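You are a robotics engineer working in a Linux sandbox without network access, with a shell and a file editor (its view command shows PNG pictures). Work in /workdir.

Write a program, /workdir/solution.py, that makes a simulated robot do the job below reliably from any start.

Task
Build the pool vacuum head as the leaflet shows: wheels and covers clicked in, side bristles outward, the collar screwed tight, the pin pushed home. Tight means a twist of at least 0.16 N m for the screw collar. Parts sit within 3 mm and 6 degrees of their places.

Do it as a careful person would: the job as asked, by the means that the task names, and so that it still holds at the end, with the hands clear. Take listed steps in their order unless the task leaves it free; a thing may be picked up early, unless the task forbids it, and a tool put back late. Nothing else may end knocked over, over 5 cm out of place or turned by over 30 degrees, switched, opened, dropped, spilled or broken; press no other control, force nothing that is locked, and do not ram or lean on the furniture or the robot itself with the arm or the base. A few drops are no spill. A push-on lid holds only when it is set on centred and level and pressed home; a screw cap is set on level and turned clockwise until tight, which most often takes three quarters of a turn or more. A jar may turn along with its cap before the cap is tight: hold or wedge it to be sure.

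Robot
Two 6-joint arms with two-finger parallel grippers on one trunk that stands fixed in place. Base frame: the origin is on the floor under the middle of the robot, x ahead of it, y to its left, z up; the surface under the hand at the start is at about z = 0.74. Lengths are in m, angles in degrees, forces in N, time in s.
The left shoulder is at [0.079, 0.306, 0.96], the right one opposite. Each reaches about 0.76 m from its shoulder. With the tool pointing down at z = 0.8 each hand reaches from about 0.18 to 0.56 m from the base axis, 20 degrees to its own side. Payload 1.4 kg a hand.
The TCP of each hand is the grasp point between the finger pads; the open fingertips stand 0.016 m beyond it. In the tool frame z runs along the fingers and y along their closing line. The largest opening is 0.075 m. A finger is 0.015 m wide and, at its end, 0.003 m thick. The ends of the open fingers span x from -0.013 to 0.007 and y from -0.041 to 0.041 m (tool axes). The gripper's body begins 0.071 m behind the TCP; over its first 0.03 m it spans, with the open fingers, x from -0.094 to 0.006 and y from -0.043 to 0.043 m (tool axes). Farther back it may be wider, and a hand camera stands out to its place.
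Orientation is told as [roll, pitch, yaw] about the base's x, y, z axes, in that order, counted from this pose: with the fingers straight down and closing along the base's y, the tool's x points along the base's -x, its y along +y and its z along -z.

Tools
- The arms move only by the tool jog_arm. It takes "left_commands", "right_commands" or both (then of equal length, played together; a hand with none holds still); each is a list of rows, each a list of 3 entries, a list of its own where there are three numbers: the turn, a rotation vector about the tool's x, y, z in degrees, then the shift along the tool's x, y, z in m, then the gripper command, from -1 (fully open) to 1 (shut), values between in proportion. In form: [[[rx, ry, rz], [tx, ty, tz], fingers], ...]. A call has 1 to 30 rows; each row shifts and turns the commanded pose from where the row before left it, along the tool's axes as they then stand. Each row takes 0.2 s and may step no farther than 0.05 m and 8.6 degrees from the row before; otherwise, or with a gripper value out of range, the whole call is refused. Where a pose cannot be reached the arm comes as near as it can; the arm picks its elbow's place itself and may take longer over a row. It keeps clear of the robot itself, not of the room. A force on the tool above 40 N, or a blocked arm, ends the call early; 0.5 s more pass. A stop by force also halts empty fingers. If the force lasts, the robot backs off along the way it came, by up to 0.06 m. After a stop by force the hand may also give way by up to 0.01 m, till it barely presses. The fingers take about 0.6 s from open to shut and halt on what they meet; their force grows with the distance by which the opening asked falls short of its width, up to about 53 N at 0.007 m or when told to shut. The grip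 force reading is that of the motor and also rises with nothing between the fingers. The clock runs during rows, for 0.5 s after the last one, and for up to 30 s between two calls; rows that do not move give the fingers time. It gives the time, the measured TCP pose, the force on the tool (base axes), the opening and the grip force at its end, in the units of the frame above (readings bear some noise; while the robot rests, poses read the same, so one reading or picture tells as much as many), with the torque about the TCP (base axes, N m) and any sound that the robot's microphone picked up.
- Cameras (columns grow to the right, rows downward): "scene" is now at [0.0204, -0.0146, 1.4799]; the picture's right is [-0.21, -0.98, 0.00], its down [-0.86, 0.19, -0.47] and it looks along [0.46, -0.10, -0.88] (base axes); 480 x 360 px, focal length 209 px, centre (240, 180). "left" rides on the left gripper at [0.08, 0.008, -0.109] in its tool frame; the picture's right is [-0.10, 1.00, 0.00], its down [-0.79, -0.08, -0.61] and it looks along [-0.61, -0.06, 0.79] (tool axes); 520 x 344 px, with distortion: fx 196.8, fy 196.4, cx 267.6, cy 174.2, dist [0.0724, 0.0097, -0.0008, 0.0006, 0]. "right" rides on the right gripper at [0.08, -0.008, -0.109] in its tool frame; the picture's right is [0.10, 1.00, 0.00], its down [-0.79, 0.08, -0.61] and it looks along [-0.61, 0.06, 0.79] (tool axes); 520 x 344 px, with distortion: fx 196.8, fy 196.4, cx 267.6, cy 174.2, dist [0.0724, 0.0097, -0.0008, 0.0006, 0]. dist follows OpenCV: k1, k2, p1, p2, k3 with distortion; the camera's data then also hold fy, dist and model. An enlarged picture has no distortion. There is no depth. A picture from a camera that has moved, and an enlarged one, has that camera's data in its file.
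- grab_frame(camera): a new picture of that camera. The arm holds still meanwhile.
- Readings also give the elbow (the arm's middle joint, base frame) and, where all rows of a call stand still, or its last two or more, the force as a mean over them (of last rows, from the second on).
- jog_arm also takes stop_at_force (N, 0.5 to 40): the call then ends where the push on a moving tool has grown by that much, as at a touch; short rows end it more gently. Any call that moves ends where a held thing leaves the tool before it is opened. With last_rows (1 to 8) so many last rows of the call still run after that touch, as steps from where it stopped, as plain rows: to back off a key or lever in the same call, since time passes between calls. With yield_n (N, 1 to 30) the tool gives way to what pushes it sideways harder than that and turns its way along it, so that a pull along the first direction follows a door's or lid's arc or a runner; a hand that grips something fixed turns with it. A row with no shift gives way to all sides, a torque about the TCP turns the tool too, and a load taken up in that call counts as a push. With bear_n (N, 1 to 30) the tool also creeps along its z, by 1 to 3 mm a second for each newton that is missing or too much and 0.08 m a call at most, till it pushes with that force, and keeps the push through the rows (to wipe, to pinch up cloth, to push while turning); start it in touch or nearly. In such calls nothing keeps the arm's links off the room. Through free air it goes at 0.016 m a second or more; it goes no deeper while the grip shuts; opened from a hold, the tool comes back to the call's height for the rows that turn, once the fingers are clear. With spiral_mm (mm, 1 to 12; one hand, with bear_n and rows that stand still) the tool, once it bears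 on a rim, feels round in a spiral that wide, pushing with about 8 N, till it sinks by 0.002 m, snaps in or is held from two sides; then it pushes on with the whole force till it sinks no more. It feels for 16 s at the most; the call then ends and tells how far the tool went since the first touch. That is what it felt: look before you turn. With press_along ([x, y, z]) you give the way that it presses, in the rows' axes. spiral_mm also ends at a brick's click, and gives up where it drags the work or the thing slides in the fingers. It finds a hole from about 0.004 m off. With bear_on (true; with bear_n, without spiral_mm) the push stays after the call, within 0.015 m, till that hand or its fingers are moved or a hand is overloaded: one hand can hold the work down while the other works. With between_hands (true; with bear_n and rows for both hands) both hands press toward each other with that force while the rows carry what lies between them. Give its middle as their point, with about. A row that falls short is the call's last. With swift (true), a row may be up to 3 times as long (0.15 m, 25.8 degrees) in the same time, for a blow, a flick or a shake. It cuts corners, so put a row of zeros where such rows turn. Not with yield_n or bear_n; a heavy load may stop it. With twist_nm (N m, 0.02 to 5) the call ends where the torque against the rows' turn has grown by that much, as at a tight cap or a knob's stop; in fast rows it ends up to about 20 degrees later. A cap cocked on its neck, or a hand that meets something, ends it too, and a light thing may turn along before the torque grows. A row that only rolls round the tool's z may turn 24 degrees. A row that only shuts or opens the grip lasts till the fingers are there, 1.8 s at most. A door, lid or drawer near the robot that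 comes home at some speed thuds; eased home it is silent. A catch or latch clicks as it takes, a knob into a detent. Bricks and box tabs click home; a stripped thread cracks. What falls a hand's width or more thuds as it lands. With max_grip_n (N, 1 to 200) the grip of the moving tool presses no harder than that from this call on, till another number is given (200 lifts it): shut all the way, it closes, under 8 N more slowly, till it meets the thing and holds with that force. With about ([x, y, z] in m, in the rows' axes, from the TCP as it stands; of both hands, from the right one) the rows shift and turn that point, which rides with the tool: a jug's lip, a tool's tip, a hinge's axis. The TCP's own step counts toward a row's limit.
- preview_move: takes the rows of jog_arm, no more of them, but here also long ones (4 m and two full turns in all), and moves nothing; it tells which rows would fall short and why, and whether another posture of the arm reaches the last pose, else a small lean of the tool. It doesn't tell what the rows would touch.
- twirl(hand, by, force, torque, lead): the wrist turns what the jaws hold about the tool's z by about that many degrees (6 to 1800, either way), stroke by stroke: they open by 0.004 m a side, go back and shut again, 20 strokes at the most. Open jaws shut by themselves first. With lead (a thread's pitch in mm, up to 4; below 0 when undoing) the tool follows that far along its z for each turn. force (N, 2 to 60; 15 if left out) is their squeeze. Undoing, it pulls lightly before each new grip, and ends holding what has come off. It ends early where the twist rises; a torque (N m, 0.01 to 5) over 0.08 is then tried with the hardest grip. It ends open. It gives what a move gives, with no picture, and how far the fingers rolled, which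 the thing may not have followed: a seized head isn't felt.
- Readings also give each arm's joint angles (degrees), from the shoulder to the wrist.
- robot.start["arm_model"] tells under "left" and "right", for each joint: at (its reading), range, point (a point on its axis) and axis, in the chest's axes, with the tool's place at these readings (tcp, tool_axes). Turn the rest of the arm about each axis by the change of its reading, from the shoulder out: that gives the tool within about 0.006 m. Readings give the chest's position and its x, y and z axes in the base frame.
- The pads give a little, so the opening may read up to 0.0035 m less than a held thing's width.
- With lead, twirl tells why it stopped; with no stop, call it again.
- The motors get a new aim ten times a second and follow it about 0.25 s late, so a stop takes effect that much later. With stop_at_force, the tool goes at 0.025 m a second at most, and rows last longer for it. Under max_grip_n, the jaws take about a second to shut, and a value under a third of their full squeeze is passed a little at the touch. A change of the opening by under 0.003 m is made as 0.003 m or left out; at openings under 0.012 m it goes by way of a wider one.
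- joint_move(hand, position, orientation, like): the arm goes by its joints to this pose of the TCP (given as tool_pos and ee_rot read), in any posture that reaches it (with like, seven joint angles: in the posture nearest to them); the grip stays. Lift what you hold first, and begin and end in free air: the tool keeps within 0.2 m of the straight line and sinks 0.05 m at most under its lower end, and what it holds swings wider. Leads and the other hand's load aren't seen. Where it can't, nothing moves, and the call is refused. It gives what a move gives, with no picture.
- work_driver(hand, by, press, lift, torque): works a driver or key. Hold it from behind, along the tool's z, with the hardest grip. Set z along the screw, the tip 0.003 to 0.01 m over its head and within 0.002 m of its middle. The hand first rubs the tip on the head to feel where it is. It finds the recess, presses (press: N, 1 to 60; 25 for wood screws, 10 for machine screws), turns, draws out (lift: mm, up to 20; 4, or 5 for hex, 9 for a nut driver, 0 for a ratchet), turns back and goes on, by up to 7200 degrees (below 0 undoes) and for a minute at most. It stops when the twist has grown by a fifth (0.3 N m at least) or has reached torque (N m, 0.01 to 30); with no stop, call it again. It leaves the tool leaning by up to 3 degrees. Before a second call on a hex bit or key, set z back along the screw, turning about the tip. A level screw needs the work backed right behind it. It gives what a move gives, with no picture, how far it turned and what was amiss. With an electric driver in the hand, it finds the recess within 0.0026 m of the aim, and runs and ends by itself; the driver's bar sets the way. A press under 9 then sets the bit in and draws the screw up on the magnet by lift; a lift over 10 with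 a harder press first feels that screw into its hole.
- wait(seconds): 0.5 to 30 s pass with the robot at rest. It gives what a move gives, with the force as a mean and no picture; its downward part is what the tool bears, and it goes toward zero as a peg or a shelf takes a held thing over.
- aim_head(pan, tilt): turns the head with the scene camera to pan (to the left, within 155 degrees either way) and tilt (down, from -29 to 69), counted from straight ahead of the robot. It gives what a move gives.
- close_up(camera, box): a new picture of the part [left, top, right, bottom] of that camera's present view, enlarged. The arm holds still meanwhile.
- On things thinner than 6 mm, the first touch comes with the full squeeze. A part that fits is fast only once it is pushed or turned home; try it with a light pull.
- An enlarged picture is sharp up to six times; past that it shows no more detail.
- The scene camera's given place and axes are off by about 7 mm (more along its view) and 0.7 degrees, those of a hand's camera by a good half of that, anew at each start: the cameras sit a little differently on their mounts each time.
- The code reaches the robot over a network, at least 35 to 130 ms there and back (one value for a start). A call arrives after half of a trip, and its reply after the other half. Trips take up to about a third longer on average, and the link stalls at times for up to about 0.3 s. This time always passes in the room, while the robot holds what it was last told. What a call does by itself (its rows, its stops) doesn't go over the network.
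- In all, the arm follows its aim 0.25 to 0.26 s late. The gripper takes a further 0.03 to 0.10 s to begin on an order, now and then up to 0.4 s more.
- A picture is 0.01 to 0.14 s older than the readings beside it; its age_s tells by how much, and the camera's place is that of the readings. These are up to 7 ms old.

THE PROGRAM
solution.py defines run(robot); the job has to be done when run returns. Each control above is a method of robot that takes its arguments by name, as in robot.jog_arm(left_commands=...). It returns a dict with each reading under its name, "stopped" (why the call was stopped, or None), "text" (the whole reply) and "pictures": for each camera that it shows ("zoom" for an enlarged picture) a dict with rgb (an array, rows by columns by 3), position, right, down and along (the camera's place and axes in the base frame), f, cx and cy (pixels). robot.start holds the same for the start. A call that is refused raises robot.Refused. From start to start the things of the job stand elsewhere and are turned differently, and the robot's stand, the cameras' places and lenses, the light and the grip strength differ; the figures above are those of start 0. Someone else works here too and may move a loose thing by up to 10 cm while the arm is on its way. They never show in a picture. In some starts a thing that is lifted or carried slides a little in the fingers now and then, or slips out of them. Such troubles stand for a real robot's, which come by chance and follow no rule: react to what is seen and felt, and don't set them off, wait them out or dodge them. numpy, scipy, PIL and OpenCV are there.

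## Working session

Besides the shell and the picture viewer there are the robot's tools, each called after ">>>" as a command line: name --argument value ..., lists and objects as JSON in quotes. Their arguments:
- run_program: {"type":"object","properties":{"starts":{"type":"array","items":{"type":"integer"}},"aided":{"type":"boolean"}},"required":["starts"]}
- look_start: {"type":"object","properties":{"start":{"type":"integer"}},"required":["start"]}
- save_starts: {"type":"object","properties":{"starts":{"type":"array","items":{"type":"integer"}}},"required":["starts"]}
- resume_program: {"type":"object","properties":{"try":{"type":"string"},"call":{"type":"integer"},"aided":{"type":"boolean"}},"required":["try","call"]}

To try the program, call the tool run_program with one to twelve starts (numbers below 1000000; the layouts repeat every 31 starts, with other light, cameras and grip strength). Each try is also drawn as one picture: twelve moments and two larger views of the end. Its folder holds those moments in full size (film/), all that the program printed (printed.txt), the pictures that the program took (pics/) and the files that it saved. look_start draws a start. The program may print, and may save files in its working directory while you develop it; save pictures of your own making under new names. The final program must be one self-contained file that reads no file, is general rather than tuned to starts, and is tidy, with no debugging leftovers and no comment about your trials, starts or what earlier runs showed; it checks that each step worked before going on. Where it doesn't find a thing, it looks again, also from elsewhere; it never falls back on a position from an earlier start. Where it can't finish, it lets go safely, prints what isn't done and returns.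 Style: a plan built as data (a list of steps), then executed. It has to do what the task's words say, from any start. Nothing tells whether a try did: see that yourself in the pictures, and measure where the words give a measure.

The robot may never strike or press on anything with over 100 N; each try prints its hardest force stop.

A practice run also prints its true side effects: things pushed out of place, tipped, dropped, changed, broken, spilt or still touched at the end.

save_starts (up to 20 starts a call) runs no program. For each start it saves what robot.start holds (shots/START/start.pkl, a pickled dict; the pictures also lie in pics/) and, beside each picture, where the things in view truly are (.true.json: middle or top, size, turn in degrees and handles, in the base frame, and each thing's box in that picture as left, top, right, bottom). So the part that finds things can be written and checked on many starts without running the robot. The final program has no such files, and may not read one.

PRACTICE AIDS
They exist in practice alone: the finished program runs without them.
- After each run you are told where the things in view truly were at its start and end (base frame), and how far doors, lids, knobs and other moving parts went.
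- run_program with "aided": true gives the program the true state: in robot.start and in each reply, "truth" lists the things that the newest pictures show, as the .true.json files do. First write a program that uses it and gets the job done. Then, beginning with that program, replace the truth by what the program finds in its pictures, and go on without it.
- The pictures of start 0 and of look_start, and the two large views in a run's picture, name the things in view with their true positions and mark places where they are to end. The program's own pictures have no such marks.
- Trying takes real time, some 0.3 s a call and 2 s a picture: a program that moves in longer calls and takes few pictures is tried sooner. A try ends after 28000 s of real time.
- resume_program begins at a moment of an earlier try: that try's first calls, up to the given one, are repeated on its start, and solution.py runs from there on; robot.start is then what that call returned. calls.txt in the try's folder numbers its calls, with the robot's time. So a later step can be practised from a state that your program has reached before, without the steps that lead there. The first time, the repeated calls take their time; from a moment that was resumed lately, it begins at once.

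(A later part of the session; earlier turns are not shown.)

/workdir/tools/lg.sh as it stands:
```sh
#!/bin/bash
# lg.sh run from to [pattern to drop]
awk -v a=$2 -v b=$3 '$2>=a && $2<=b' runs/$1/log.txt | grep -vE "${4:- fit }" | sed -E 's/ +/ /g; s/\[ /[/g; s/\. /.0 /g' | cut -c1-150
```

```bash
cd /workdir; cp -r src tmp/src_027; tools/lg.sh 027_start194 0 1030 "glimpse|KEYS|fit [0-9]+ |sweep|trim|INSIST" | grep -A100 "STEP 8" | head -24; echo; tools/lg.sh 027_start189 0 3000 "glimpse|KEYS|fit [0-9]+ |sweep|trim|INSIST" | grep -B200 "does not go in" | tac | sed '/STEP/q' | tac | head -32
```

```text
 506 842 STEP 8 fit the weight no.0 4 real 1390 cpu 102
 511 852 take weight left 14.5 at [709.1 332.9 747.2] w 0.0296 q [-2.0 73.3 51.9 7.8 90.1 0.9]
 520 865 grip 29.5 29.6 45.0
 522 867 held 0.58 [-0.5 0.1 -0.2 0.5 0.1 -0.8] w 29.5
 522 867 place True [445.5 93.8 777.9] q [15.7 44.8 100.0 20.4 41.9 -63.8]
 527 876 standing 61.2 [-1.7 -2.0 ] [-0.4 -0.4 -0.1]
 530 879 standing 12.1 [0.1 -2.5] [-0.5 -0.6 -0.1]
 535 886 held 0.40 [-0.2 -0.1 -4.4 -0.7 -5.1 0.9] w 29.5
 535 886 standing 3.1 [0.0 1.2] [-4.9 -1.4 0.2]
 538 889 standing 3.4 [-0.0 1.2] [-4.0 -1.2 0.0 ]
 538 889 GATE 5 aim [0.0 0.] BLOCKED farther -0.9
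 541 892 held 0.68 [1.2 0.2 3.5 -0.1 4.0 -0.8] w 29.5
 541 892 standing 6.6 [1.8 -0.0 ] [4.0 0.2 0.6]
 547 900 standing 2.2 [0.3 -0.3] [4.1 0.3 0.1]
 550 902 standing 2.1 [0.3 -1.5] [4.0 0.2 -0.0 ]
 550 902 GATE 5 aim [0.0 -0.2] BLOCKED farther -0.5
 553 905 standing 11.6 [2.4 -1.9] [-0.3 -0.6 -0.1]
 558 912 standing 4.9 [0.3 -0.1] [0.7 0.1 -0.0 ]
 561 914 standing 4.9 [0.4 -0.5] [0.7 0.1 -0.1]
 561 914 GATE 5 aim [-0.4 0.2] BLOCKED farther -0.5
 565 919 standing 5.0 [-0.7 -0.9] [0.6 0.6 -0.1]
 568 922 standing 5.0 [-0.6 -0.6] [0.5 0.6 -0.0 ]
 568 922 GATE 5 aim [-1.0 0.4] BLOCKED farther -0.5
 575 931 standing 5.3 [2.4 -0.9] [0.6 0.0 -0.0 ]

 749 1200 STEP 14 fit the brush no.0 2 real 2056 cpu 97
 760 1235 take fork right 2.9 at [520.0 -166.8 802.5] w 0.028 q [14.2 55.9 52.6 61.3 91.9 16.4]
 766 1245 grip 27.2 28.0 54.2
 768 1247 held 0.34 [0.0 -0.2 0.9 1.0 1.1 0.3] w 27.2
 770 1252 held 0.46 [0.8 0.0 -1.7 -0.6 -2.2 -0.7] w 27.0
 780 1272 take brush right 3.5 at [596.3 -192.5 753.1] w 0.057 q [5.8 54.0 82.1 7.4 69.4 -24.4]
 786 1280 grip 56.7 57.0 53.7
 788 1282 held 0.41 [0.4 0.1 -1.0 -0.1 -0.3 0.1] w 56.7
 788 1282 place True [364.9 -128.9 781.2] q [15.4 28.5 121.9 17.9 50.5 -70.7]
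 793 1290 held 0.40 [-0.1 -0.1 0.0 -1.9 0.1 -1.9] w 56.7
 793 1290 standing 57.0 [-2.2 -1.7] [-0.1 0.3 2.9]
 796 1293 held 0.40 [-0.0 0.1 0.1 1.8 0.0 1.8] w 56.7
 796 1293 standing 28.3 [4.9 0.6] [0.2 -1.7 -2.5]
 805 1305 held 0.40 [1.2 -0.6 -1.5 -0.3 0.2 -0.3] w 56.7
 805 1305 standing 25.3 [3.0 -0.5] [0.3 -2.2 0.5]
 815 1318 standing 20.1 [0.4 0.2] [0.5 -0.6 0.2]
 818 1321 standing 21.0 [0.7 -1.4] [0.6 -0.8 0.0 ]
 818 1321 GATE 20 aim [0.0 0.] BLOCKED farther -1.2
 826 1331 standing 25.1 [1.7 -0.0 ] [0.8 -1.5 -1.0 ]
 832 1340 held 0.43 [0.3 1.3 -0.4 -0.8 0.1 -0.5] w 56.7
 832 1340 standing 20.9 [-1.1 1.1] [1.5 -0.9 1.1]
 835 1342 standing 20.9 [-1.1 0.8] [1.6 -0.8 1.4]
 835 1342 GATE 20 aim [-0.2 0.0 ] BLOCKED farther -1.3
 841 1350 standing 26.1 [3.6 0.5] [1.3 -1.5 -0.5]
 853 1367 standing 20.9 [0.8 1.1] [1.8 -0.6 0.7]
 856 1369 standing 21.0 [0.8 0.7] [1.7 -0.6 0.6]
 856 1369 GATE 20 aim [0.4 0.2] BLOCKED farther -1.4
 869 1386 standing 27.1 [3.5 -0.0 ] [1.3 -1.3 -0.8]
 875 1394 standing 20.9 [-0.1 0.6] [1.9 -0.3 0.7]
 878 1397 standing 20.9 [-0.2 0.5] [1.9 -0.2 0.9]
 878 1397 GATE 20 aim [-0.6 -0.2] BLOCKED farther -1.6
 889 1411 standing 26.6 [4.4 0.3] [1.7 -1.3 -0.6]
```

```bash
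cd /workdir && wc -l src/*.py && ls dev tools && diff -rq src tmp/src_027
```

```text
   186 src/a_geometry.py
   318 src/b_models.py
   343 src/c_vision.py
   351 src/d_arm.py
   268 src/e_bench.py
   292 src/f_plan.py
   584 src/g_job.py
   225 src/h_steps.py
  2567 total
dev:
base.py
draw.py
f1.py
full.py
g1.py
g10.py
g11.py
g12.py
g13.py
g14.py
g15.py
g2.py
g3.py
g4.py
g5.py
g6.py
g7.py
g8.py
g9.py
geofit.py
geofit2.py
h1.py
h10.py
h11.py
h12.py
h13.py
h2.py
h3.py
h4.py
h5.py
h6.py
h7.py
h8.py
h9.py
hooks.py
i1.py
i2.py
i3.py
i4.py
i5.py
i6.py
j1.py
j2.py
j3.py
j4.py
j5.py
j6.py
k1.py
k10.py
k2.py
k3.py
k4.py
k5.py
k6.py
k7.py
k8.py
k9.py
l1.py
l2.py
l3.py
l4.py
lib.py
lib2.py
m1.py
m2.py
main1.py
main2.py
mock.py
mockd.py
mockx.py
mv.py
n1.py
n2.py
n3.py
n4.py
n5.py
n6.py
n7.py
n8.py
o1.py
p1.py
p2.py
p3.py
p4.py
p5.py
parts.py
probe1.py
q1.py
q2.py
q3.py
q4.py
q5.py
q6.py
q7.py
q8.py
r1.py
s1.py
s10.py
s2.py
s3.py
s4.py
s5.py
s6.py
s7.py
s8.py
s9.py
shapes.py
t1.py
t2.py
v1.py
v2.py
v3.py
v4.py
vis.py
x1.py
x17.py
x18.py
x19.py
x2.py
x20.py
x21.py
x22.py
x24.py
x25.py
x3.py
x4.py
x5.py
x6.py
x_nudge.py
x_scene.py

tools:
build.py
ed.py
lg.sh
mont.py
mv.py
ov.sh
pk.py
smoke.py
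```

```bash
cd /workdir && cat src/a_*.py src/b_*.py
```

```text
from contextlib import suppress
from dataclasses import dataclass, replace
from functools import lru_cache

import cv2
import numpy as np
from scipy.optimize import least_squares
from scipy.spatial import ConvexHull
from scipy.spatial.transform import Rotation
from scipy.special import ndtr

MM = 1e-3
DEG = np.pi / 180
TABLE = 0.74
UP = np.array([0.0, 0.0, 1.0])
DOWN = np.diag([-1.0, 1.0, -1.0])


# ---------------------------------------------------------------- geometry

def rot(v):
    """The rotation matrix of a rotation vector."""
    a = np.sqrt(v[0] ** 2 + v[1] ** 2 + v[2] ** 2) + 1e-12
    K = np.array([[0, -v[2], v[1]], [v[2], 0, -v[0]], [-v[1], v[0], 0]]) / a
    return np.eye(3) + np.sin(a) * K + (1 - np.cos(a)) * K @ K


def rx(a):
    return rot((a, 0, 0))


def ry(a):
    return rot((0, a, 0))


def rz(a):
    return rot((0, 0, a))


def rotvec(R):
    return Rotation.from_matrix(R).as_rotvec()


def angle(R):
    return np.arccos(np.clip((np.trace(R) - 1) / 2, -1, 1))


def turn_onto(a, b):
    """The least rotation that takes direction a to direction b."""
    v = np.cross(a, b)
    return rot(unit(v) * np.arctan2(norm(v), np.dot(a, b)))


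def norm(v):
    return float(np.linalg.norm(v))


def unit(v):
    return np.asarray(v) / (norm(v) + 1e-12)


def pose(p=(0, 0, 0), R=None):
    T = np.eye(4)
    T[:3, 3] = p
    if R is not None:
        T[:3, :3] = R
    return T


def inv(T):
    return pose(-T[:3, :3].T @ T[:3, 3], T[:3, :3].T)


def shifted(T, d):
    return pose(T[:3, 3] + d, T[:3, :3])


def turned(T, R):
    """The pose T turned about its own origin by R, given in the outer frame."""
    return pose(T[:3, 3], R @ T[:3, :3])


def apply(T, P):
    return P @ T[:3, :3].T + T[:3, 3]


def offset(A, B):
    """Shift and turn, in the outer frame, that take pose A to pose B."""
    return np.r_[B[:3, 3] - A[:3, 3], rotvec(B[:3, :3] @ A[:3, :3].T)]


def moved(T, x):
    return pose(T[:3, 3] + x[:3], rot(x[3:]) @ T[:3, :3])


def circle(n, start=0.0):
    a = (np.arange(n) + start) * 2 * np.pi / n
    return np.c_[np.cos(a), np.sin(a)]


def grid(*axes):
    return np.stack(np.meshgrid(*axes, indexing='ij'), -1).reshape(-1, len(axes))


AXES = {'z': np.eye(3), 'x': np.eye(3)[[2, 0, 1]], 'y': np.eye(3)[[1, 2, 0]]}


class Shape:
    """Convex solids, which hide what is behind them, and the edges that a picture shows. Built in mm."""

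    def __init__(self):
        self.corners, self.planes, self.lines, self.rims, self.barrels = [], [], [], [], []

    def solid(self, points):
        points = np.array(points, float) * MM
        planes = ConvexHull(points).equations
        self.corners.append(points)
        self.planes.append(planes[np.unique(planes.round(6), axis=0, return_index=True)[1]].astype(np.float32))

    def path(self, points):
        points = np.array(points, float) * MM
        self.lines += zip(points, points[1:])

    def loop(self, points):
        self.path([*points, points[0]])

    def prism(self, outline, axis, lo, hi, edges=True):
        a, b = (np.array([[u, v, w] for u, v in outline], float) @ AXES[axis].T for w in (lo, hi))
        self.solid(np.r_[a, b])
        if edges:
            self.loop(a)
            self.loop(b)
            self.lines += zip(a * MM, b * MM)

    def box(self, x, y, z, edges=True):
        self.prism([(x[0], y[0]), (x[1], y[0]), (x[1], y[1]), (x[0], y[1])], 'z', *z, edges)

    def rim(self, r, height, axis='z', at=(0, 0)):
        self.rims.append((AXES[axis], np.array([*at, height]) * MM, r * MM))

    def drum(self, r, lo, hi, axis='z', at=(0, 0), rims=(0, 1), bore=0):
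        """A cylinder, or a tube where a bore is given."""
        ring = circle(16)
        if bore:
            for a, b in zip(ring, np.roll(ring, 1, 0)):
                self.prism(np.array([a * r, b * r, b * bore * 1.02, a * bore * 1.02]) + at, axis, lo, hi, False)
        else:
            self.prism(ring * r + at, axis, lo, hi, False)
        for i in rims:
            self.rim(r, (lo, hi)[i], axis, at)
        self.barrels.append((AXES[axis], np.array(at) * MM, r * MM, lo * MM, hi * MM))

    def samples(self, eye, gap):
        """Points on the edges and on the outlines of round sides as seen from eye, and their tangents."""
        lines, points, tangents = list(self.lines), [], []
        for A, at, r, lo, hi in self.barrels:
            e = (eye @ A)[:2] - at
            for side in (-1, 1):
                a = np.arctan2(e[1], e[0]) + side * np.arccos(r / max(norm(e), r * 1.001))
                c = at + r * np.array([np.cos(a), np.sin(a)])
                lines.append((A @ [*c, lo], A @ [*c, hi]))
        a, b = np.array(lines).transpose(1, 0, 2)
        length = np.linalg.norm(b - a, axis=1)
        n = np.floor(length / gap + 0.37).astype(int)
        i = np.repeat(np.arange(len(n)), n)
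        t = (np.arange(n.sum()) - np.repeat(np.cumsum(n) - n, n) + 0.5) / n[i]
        points.append(a[i] + t[:, None] * (b - a)[i])
        tangents.append((b - a)[i] / length[i, None])
        for A, centre, r in self.rims:
            c = circle(max(6, int(2 * np.pi * r / gap)), 0.3)
            points.append((centre + r * c @ np.eye(3)[:2]) @ A.T)
            tangents.append(c @ [[0, 1, 0], [-1, 0, 0]] @ A.T)
        return np.vstack(points), np.vstack(tangents)

    def hides(self, P, eye, grow=-0.12 * MM):
        """Which of the points P a solid, grown by so much, hides from eye."""
        if not len(P) or not self.planes:
            return np.zeros(len(P), bool)
        E = np.vstack(self.planes) - np.float32([0, 0, 0, grow])
        first = np.cumsum([0] + [len(e) for e in self.planes[:-1]])
        a = E[:, :3] @ P.T.astype(np.float32) + E[:, 3:]
        b = (E[:, :3] @ eye.astype(np.float32) + E[:, 3])[:, None]
        t = a / np.where(a == b, np.float32(1e-9), a - b)
        enter = np.maximum.reduceat(np.where(a > 0, np.where(b > 0, 9, t), 0), first)
        leave = np.minimum.reduceat(np.where(b > 0, t, 1), first)
        return (enter < leave).any(0)


# ---------------------------------------------------------------- the things, in mm

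PLATE = 16 * MM
SIGNS = (-1, 1)
CORNERS = [(1, 1), (1, -1), (-1, 1), (-1, -1)]


def oblong(x, y, half_x, half_y, z):
    return [(x + a * half_x, y + b * half_y, z) for a, b in ((-1, -1), (1, -1), (1, 1), (-1, 1))]


def wall(shape, axis, inner, side, span, thick, high, bevel):
    """A wall along an axis, from `inner` outward to that side, with a lead-in on its inner top edge."""
    outer = inner + side * thick
    section = [(inner, 0), (outer, 0), (outer, high), (inner + side * bevel, high), (inner, high - 1.5 * bevel)]
    shape.prism(section if axis == 'x' else [(v, u) for u, v in section], axis, *span)


def plate_shape():
    s = Shape()
    s.loop(oblong(0, 0, 75, 180, 0))
    s.box((-75, 75), (-180, 180), (-5.6, 0), False)
    for a, b in CORNERS:
        s.loop(oblong(36 * a, 134 * b, 21.5, 8.5, 0))
    return s


def deck_shape():
    s = plate_shape()
    s.loop(oblong(0, 0, 75, 180, -5.6))
    for a, b in CORNERS:
        x, slot, frame = 36 * a, 134 * b, 77 * b
        for c in SIGNS:
            wall(s, 'x', slot + 17.2 * c, c, (x - 8.05, x + 8.05), 4.25, 10.6, 1.6)
            for d in SIGNS:
                wall(s, 'y', x + 3.8 * d, d, (slot + 8.9 * c, slot + 17.4 * c), 4.25, 10.6, 1.6)
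            wall(s, 'x', frame + 27.4 * c, c, (x - 18.7, x + 18.7), 3.3, 5, 1.3)
            wall(s, 'y', x + 15.4 * c, c, (frame - 27.4, frame + 27.4), 3.3, 5, 1.3)
    for c in SIGNS:
        s.box((-22, 22), (169 * c - 1.95, 169 * c + 1.95), (0, 17.2))
        s.box((54 + 11.67 * c, 54 + 14.17 * c), (-12.3, 12.3), (0, 15.6))
        s.rim(4.4, 5.9 * c, 'y', (34.2, 54))
    s.box((43.2, 64.8), (-5.9, 5.9), (0, 43.85))
    s.box((48.4, 59.6), (18.7, 22.25), (0, 39.65))
    s.drum(21.85, 0, 16, rims=(0,))
    s.drum(22.1, 16, 29.7, rims=(1,))
    s.drum(21.85, 29.7, 32.6, rims=(1,))
    s.drum(16.45, 32.6, 45.5)
    s.prism(circle(16) * 15.3, 'z', 45.5, 47.1, False)
    s.rim(15.3, 47.1)
    s.rim(13.3, 47.1)
    return s


def wheel_shape():
    s = Shape()
    s.drum(20, -5.85, 5.85, 'y')
    s.prism(circle(16) * 18.8, 'y', -7.06, 7.06, False)
    s.drum(3.5, -17.4, 17.4, 'y')
    for c in SIGNS:
        s.rim(15.9, 7.06 * c, 'y')
        s.rim(18.8, 7.06 * c, 'y')
    return s


def block_shape(x, y, z):
    s = Shape()
    s.box((-x, x), (-y, y), (-z, z))
    return s


def weight_shape():
    s = block_shape(14.8, 26.8, 8.45)
    for c in SIGNS:
        s.path([(4.8 * c, -10, 8.45), (4.8 * c, 10, 8.45)])
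    return s


def brush_shape():
    s = block_shape(28.5, 8.33, 11.84)
    s.box((-25.55, 25.55), (8.33, 21.2), (-8.5, 1.5))
    s.loop(oblong(0, 0, 22.3, 2.3, -11.84))
    return s


def ring_shape():
    s = Shape()
    s.drum(21.5, -1.8, 1.8, bore=16.93)
    for c in SIGNS:
        s.rim(16.93, 1.8 * c)
    return s


def swivel_shape():
    s = Shape()
    s.drum(21.3, -29, -27)
    s.drum(19.2, -27, 27, rims=(0,))
    s.prism(circle(16) * 18.3, 'z', 27, 29, False)
    s.rim(18.3, 29)
    s.rim(15.9, 29)
    return s


def collar_shape():
    s = Shape()
    s.drum(27.5, -11.9, 11.9)
    s.rim(19.9, 11.9)
    return s


def fork_shape():
    s = Shape()
    s.drum(14, -8.5, 62)
    s.rim(11.3, 62)
    s.box((-10.8, 10.8), (-12.3, 12.3), (-16.7, -8.5))
    for c in SIGNS:
        s.box((-10.8, 10.8), (6.5 * c, 12.3 * c), (-62, -16.7))
        s.rim(4.35, 12.3 * c, 'y', (-27.7, 0))
    return s


def pin_shape():
    s = block_shape(7.8, 9.7, 7.8)
    s.drum(3.95, 9.7, 38, 'y')
    s.prism(circle(16) * 2.4, 'y', 38, 39.5, False)
    s.rim(2.4, 39.5, 'y')
    return s


def stand_shape():
    s = Shape()
    s.box((-27, 27), (-27, 27), (0, 3))
    s.box((-30, 30), (-9, 9), (3, 14))
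    return s


def tray_shape():
    s = Shape()
    s.box((-135, 135), (-26, 26), (0, 3))
    for x in (-100, -33, 33, 100):
        s.box((x - 19, x + 19), (-11, 11), (3, 9))
    return s


def finger_shape(opening):
    """The fingers in the tool frame: their solids, and their outline as the hand's camera sees it."""
    s = Shape()
    knuckle = [(8.2, 0, -12.3), (8.2, 7.4, -12.3), (-29, 0, -12.3), (-29, 4, -12.3)]
    for c in SIGNS:
        def placed(points):
            return [(x, c * (opening / MM / 2 + thick), z) for x, thick, z in points]
        s.solid(placed([(7, 0, 16), (7.8, 2.6, 15.7), (-3.5, 0, 16), (-3.5, 2.6, 15.7), *knuckle]))
        s.solid(placed([(8.5, 22, -47.6), (8.5, 1, -66), (8.5, 22, -66), (-60, 2, -47), (-60, 12, -66), *knuckle]))
        s.path(placed([(-45.4, 2.1, -30), (-16.1, 0.1, 1.7), (-3.45, 0.1, 15.9), (7, 0.1, 16), (7.8, 2.58, 15.7),
                       (8.2, 7.42, -12.3), (8.5, 22, -47.6)]))
    return s


def hand_shape(opening):
    s = finger_shape(opening)
    s.box((-94, 8), (-47, 47), (-135, -66), False)
    return s


def spins(axis, degrees):
    return [rot(np.eye(3)['xyz'.index(axis)] * a * DEG) for a in degrees]


def seat(x, y, z, yaw=0):
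    return pose(np.array([x, y, z]) * MM, rz(yaw * DEG))


@dataclass
class Pinch:
    """A way to hold a part: the fingertips' place and the tool's axes in the part's frame."""
    tool: np.ndarray
    width: float
    cost: float
    fits: bool


def pinches(at, width, headings, leans=range(-30, 51, 10), cost=0.0, fits=True, frame=np.eye(3)):
    """Holds from above at that point, closing along the y of each heading; `fits` if they serve at the seat."""
    return [Pinch(pose(np.array(at) * MM, frame @ rz(h * DEG) @ ry(-a * DEG) @ DOWN) @ pose(-FINGERTIPS),
                  width * MM, cost, fits) for h in headings for a in leans]


@dataclass(eq=False)
class Kind:
    name: str
    shape: Shape
    tone: str
    period: int                                         # yaw after which it looks the same; 0 if round
    plain: float                                        # the rating at which a picture plainly shows it
    pinches: list = ()
    seats: list = ()                                    # its places in the deck's frame
    gates: tuple = ()                                   # narrows: mm before the seat, and the play to either side
    nose: float = 0                                     # mm from its origin to what leads through the gates
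    pushes: tuple = (6,)                                # N with which it is pushed home, in turn
    clicks: bool = False
    squeeze: float = 50
    same: list = (np.eye(3),)                           # turns that leave it as it is
    either: list = None                                 # those of them that the hand may have at the seat
    rests: list = (np.eye(3),)                          # the ways it can lie
    inward: tuple = (0, 0, -1)
    floor: float = 0.0                                  # the height of what it lies on at first
    short: float = 0                                    # mm before the seat at which it is let go
    weight: float = 0.2
    aim: float = 1.5                                    # mm by which the fingers may miss their place on it
    farther: float = 0                                  # mm by which its rounded edges make it look farther away
    proud: float = 2.5                                  # mm by which it may stand before its seat when let go
    zoom: float = 2.2
    tilt: float = 0                                     # degrees by which it leans ahead on its way into the seat

    def entering(self, seat):
        pivot = UP * (20 - self.nose) * MM
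        return seat @ pose(pivot, ry(self.tilt * DEG)) @ pose(-pivot)

    def top(self, T):
        return apply(T, np.vstack(self.shape.corners))[:, 2].max()

    def bottom(self, T):
        return apply(T, np.vstack(self.shape.corners))[:, 2].min()

    def lying(self, R, x, y, floor=None):
        floor = self.floor if floor is None else floor
        return pose((x, y, TABLE + floor - (np.vstack(self.shape.corners) @ R[2]).min()), R)

    def settled(self, T):
        """The pose T, tilted to the nearest of the ways to lie."""
        up = T[2, :3]
        rests = [S @ R[2] for R in self.rests for S in self.same] + [*np.eye(3), *-np.eye(3)]
        return turned(T, turn_onto(T[:3, :3] @ max(rests, key=lambda rest: rest @ up), UP))

    def like(self, T, other):
        """Of the poses that look the same as T, the one turned most like the other."""
        twins = HALF if self.period == 180 and len(self.same) == 1 else self.same
        return pose(T[:3, 3], min((T[:3, :3] @ S for S in twins), key=lambda R: angle(R.T @ other[:3, :3])))

    def guesses(self, x, y, step=15):
        return [self.lying(rz(a * DEG) @ R, x, y) for i, R in enumerate(self.rests)
                for a in range(0, 360 if i else max(1, self.period), step)]

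    def tumbles(self):
        """Rotations that cover all the ways in which it may have fallen."""
        ups = []
        for up in map(unit, grid(*[[1e-6, -1, 1, -0.4, 0.4]] * 3)[1:]):
            if all(up @ S @ other < 0.96 for other in ups for S in self.same):
                ups.append(up)
        return [rz(a * DEG) @ turn_onto(up, UP) for up in ups for a in range(0, 360, 18)]

    def attitudes(self):
        """More ways to set it down: tilted, so that it falls upright, or on another of its sides."""
        x, y, z = np.ptp(np.vstack(self.shape.corners), axis=0)
        tilt = min(20, np.arctan(min(x, y) / z) / 2 / DEG)
        tilts = (tilt, -tilt)[:1 + (self.period == 360)]
        long, short = 'xy' if x > y else 'yx'
        return spins(long, (*tilts, 90, 90 + tilt / 2, 180)) + spins(short, (*tilts, 90))

    def rolled_pinches(self):
        """Holds from all round, by which it is righted after a fall."""
        widths = {h: p.width / MM for p in self.pinches for h in range(0, self.period or 90, 90)
                  if abs(rz(h * DEG)[:, 1] @ p.tool[:3, 1]) > 0.99}
        middle, leans = (0, 0, 30 * (self is FORK)), range(-180, 180, 12)
        height = np.ptp(np.vstack(self.shape.corners)[:, 2]) / MM
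        holds = [p for h, width in widths.items() for p in pinches(middle, width, [h], leans, 1.5, False)]
        if 10 < height < 30:
            outward = np.maximum(0, abs(self.shape.corners[0]).max(0) - 8 * MM)
            holds += [replace(p, tool=shifted(p.tool, -p.tool[:3, 2] * outward))
                      for p in pinches(middle, height, [0], leans[::2], 2.5, False, rx(90 * DEG))]
        return holds


FINGERTIPS = np.array([1.5, 0, 11]) * MM
BRUSH_ROWS = [(grid(np.linspace(-23, 23, 29), [y], [z]) * MM, y > 9) for y, z in (     # and whether they are bristly
    (12, 1.5), (17, 1.5), (21.2, -0.8), (21.2, -6.2), (12, -8.5), (17, -8.5), (-8.33, -7), (-8.33, -1), (-3, 11.84))]
ROUND, HALF = spins('z', range(0, 360, 15)), spins('z', (0, 180))
FLIPS = HALF + spins('x', [180]) + spins('y', [180])

DECK = Kind('deck', deck_shape(), 'blue', 360, 1.3, floor=PLATE - 5.6 * MM)
DECK_PLATE = plate_shape()
TRAY = Kind('tray', tray_shape(), 'card', 180, 1.3)
STAND = Kind('stand', stand_shape(), 'card', 180, 1.1)
WHEEL = Kind('wheel', wheel_shape(), 'white', 180, 0.95,
             pinches((0, 0, 15), 14.1, [0]) + pinches((0, 0, 0), 40, [90], range(-90, 91, 10), 1, False),
             [seat(36 * a, 134 * b, 4.3) for a, b in CORNERS], [(26.3, 4, 1.8), (16.5, 4, 1.4), (10, 1.9, 1.4)],
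             pushes=(10, 20), clicks=True, same=[S @ H for S in spins('y', range(0, 360, 15)) for H in HALF],
             either=HALF, rests=[np.eye(3), rx(56 * DEG)], farther=-1.2)
WEIGHT = Kind('weight', weight_shape(), 'grey', 180, 1.35,
              pinches((0, 0, 5.5), 29.6, [90]) + pinches((0, 0, 5.5), 53.6, [0], cost=1),
              [seat(36 * a, 77 * b, 8.45) for a, b in CORNERS], [(5, 1.4, 1.4)], 8.45, weight=2.2, same=HALF,
              farther=-1, proud=1.2)
COVER = Kind('cover', block_shape(18.4, 30.5, 7.5), 'yellow', 180, 1.5,
             pinches((0, 0, 3.5), 36.8, [90]) + pinches((0, 0, 3.5), 61, [0], cost=1.5),
             [seat(36 * a, 77 * b, 12.5) for a, b in CORNERS], [(11.9, 0.55, 0.55)], 7.5, pushes=(10, 20), clicks=True,
             squeeze=40, same=HALF, farther=1.3)
BRUSH = Kind('brush', brush_shape(), 'dark', 360, 1.45,
             pinches((0, 0, 4), 57, [90, 270]) + pinches((0, 0, 9.5), 16.7, [0, 180], cost=0.7),
             [seat(0, 169, 11.84), seat(0, -169, 11.84, 180)], [(20, 0.6, 1.2)], 11.84, pushes=(10, 18), farther=-1)
RING = Kind('ring', ring_shape(), 'red', 0, 1.4,
            pinches((0, 0, 3), 43, [0], range(-20, 41, 10)) + pinches((0, 0, 4.8), 43, [0], range(-10, 11, 10), 2),
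            [seat(0, 0, 36)], [(12.9, 1.3, 1.3)], 1.8, pushes=(), squeeze=10, same=ROUND, short=2, aim=0.8, proud=4,
            floor=14 * MM)
SWIVEL = Kind('swivel', swivel_shape(), 'white', 0, 0.95, pinches((0, 0, 12), 38.4, [0]),
              [seat(0, 0, 67.8)], [(8.4, 1.3, 1.3)], 29, squeeze=30, same=ROUND)
COLLAR = Kind('collar', collar_shape(), 'dark', 0, 1.45, pinches((0, 0, 3), 55, [0], range(-10, 41, 10)),
              [seat(0, 0, 35.2)], [(73.5, 3, 3), (50, 1.4, 1.4)], pushes=(4,), squeeze=30, same=ROUND, short=8, proud=11)
FORK = Kind('fork', fork_shape(), 'white', 180, 0.85,       # from ahead, the swivel would hide its seat
            pinches((0, 0, 30), 28, (45, 135)) + pinches((0, 0, 30), 28, (60, 120), cost=0.4)
            + pinches((0, 0, 30), 28, (75, 90, 105), cost=1.2) + pinches((0, 0, 30), 28, (-25, 0, 25), fits=False),
            [seat(54, 0, 62)], [(45.2, 2, 0.35), (14.5, 1.5, 3)], 62, same=HALF, zoom=2.0, tilt=7)
PIN = Kind('pin', pin_shape(), 'orange', 360, 1.4,          # the more the hand leans, the less the pin's tip shows
           [pinches((0, -4, 3.5), 15.6, [90], [lean], 0.25 * (lean - 36))[0] for lean in (36, 39, 42)]
           + pinches((0, 0, 3), 15.6, [90, 270], fits=False),
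           [seat(54, -21.8, 34.2)], [(32.5, 1.5, 1.5)], 39.5, inward=(0, 1, 0), short=12, proud=21, farther=2.5, zoom=2.6)
PARTS = [WHEEL, WEIGHT, COVER, BRUSH, RING, SWIVEL, COLLAR, FORK, PIN]
```

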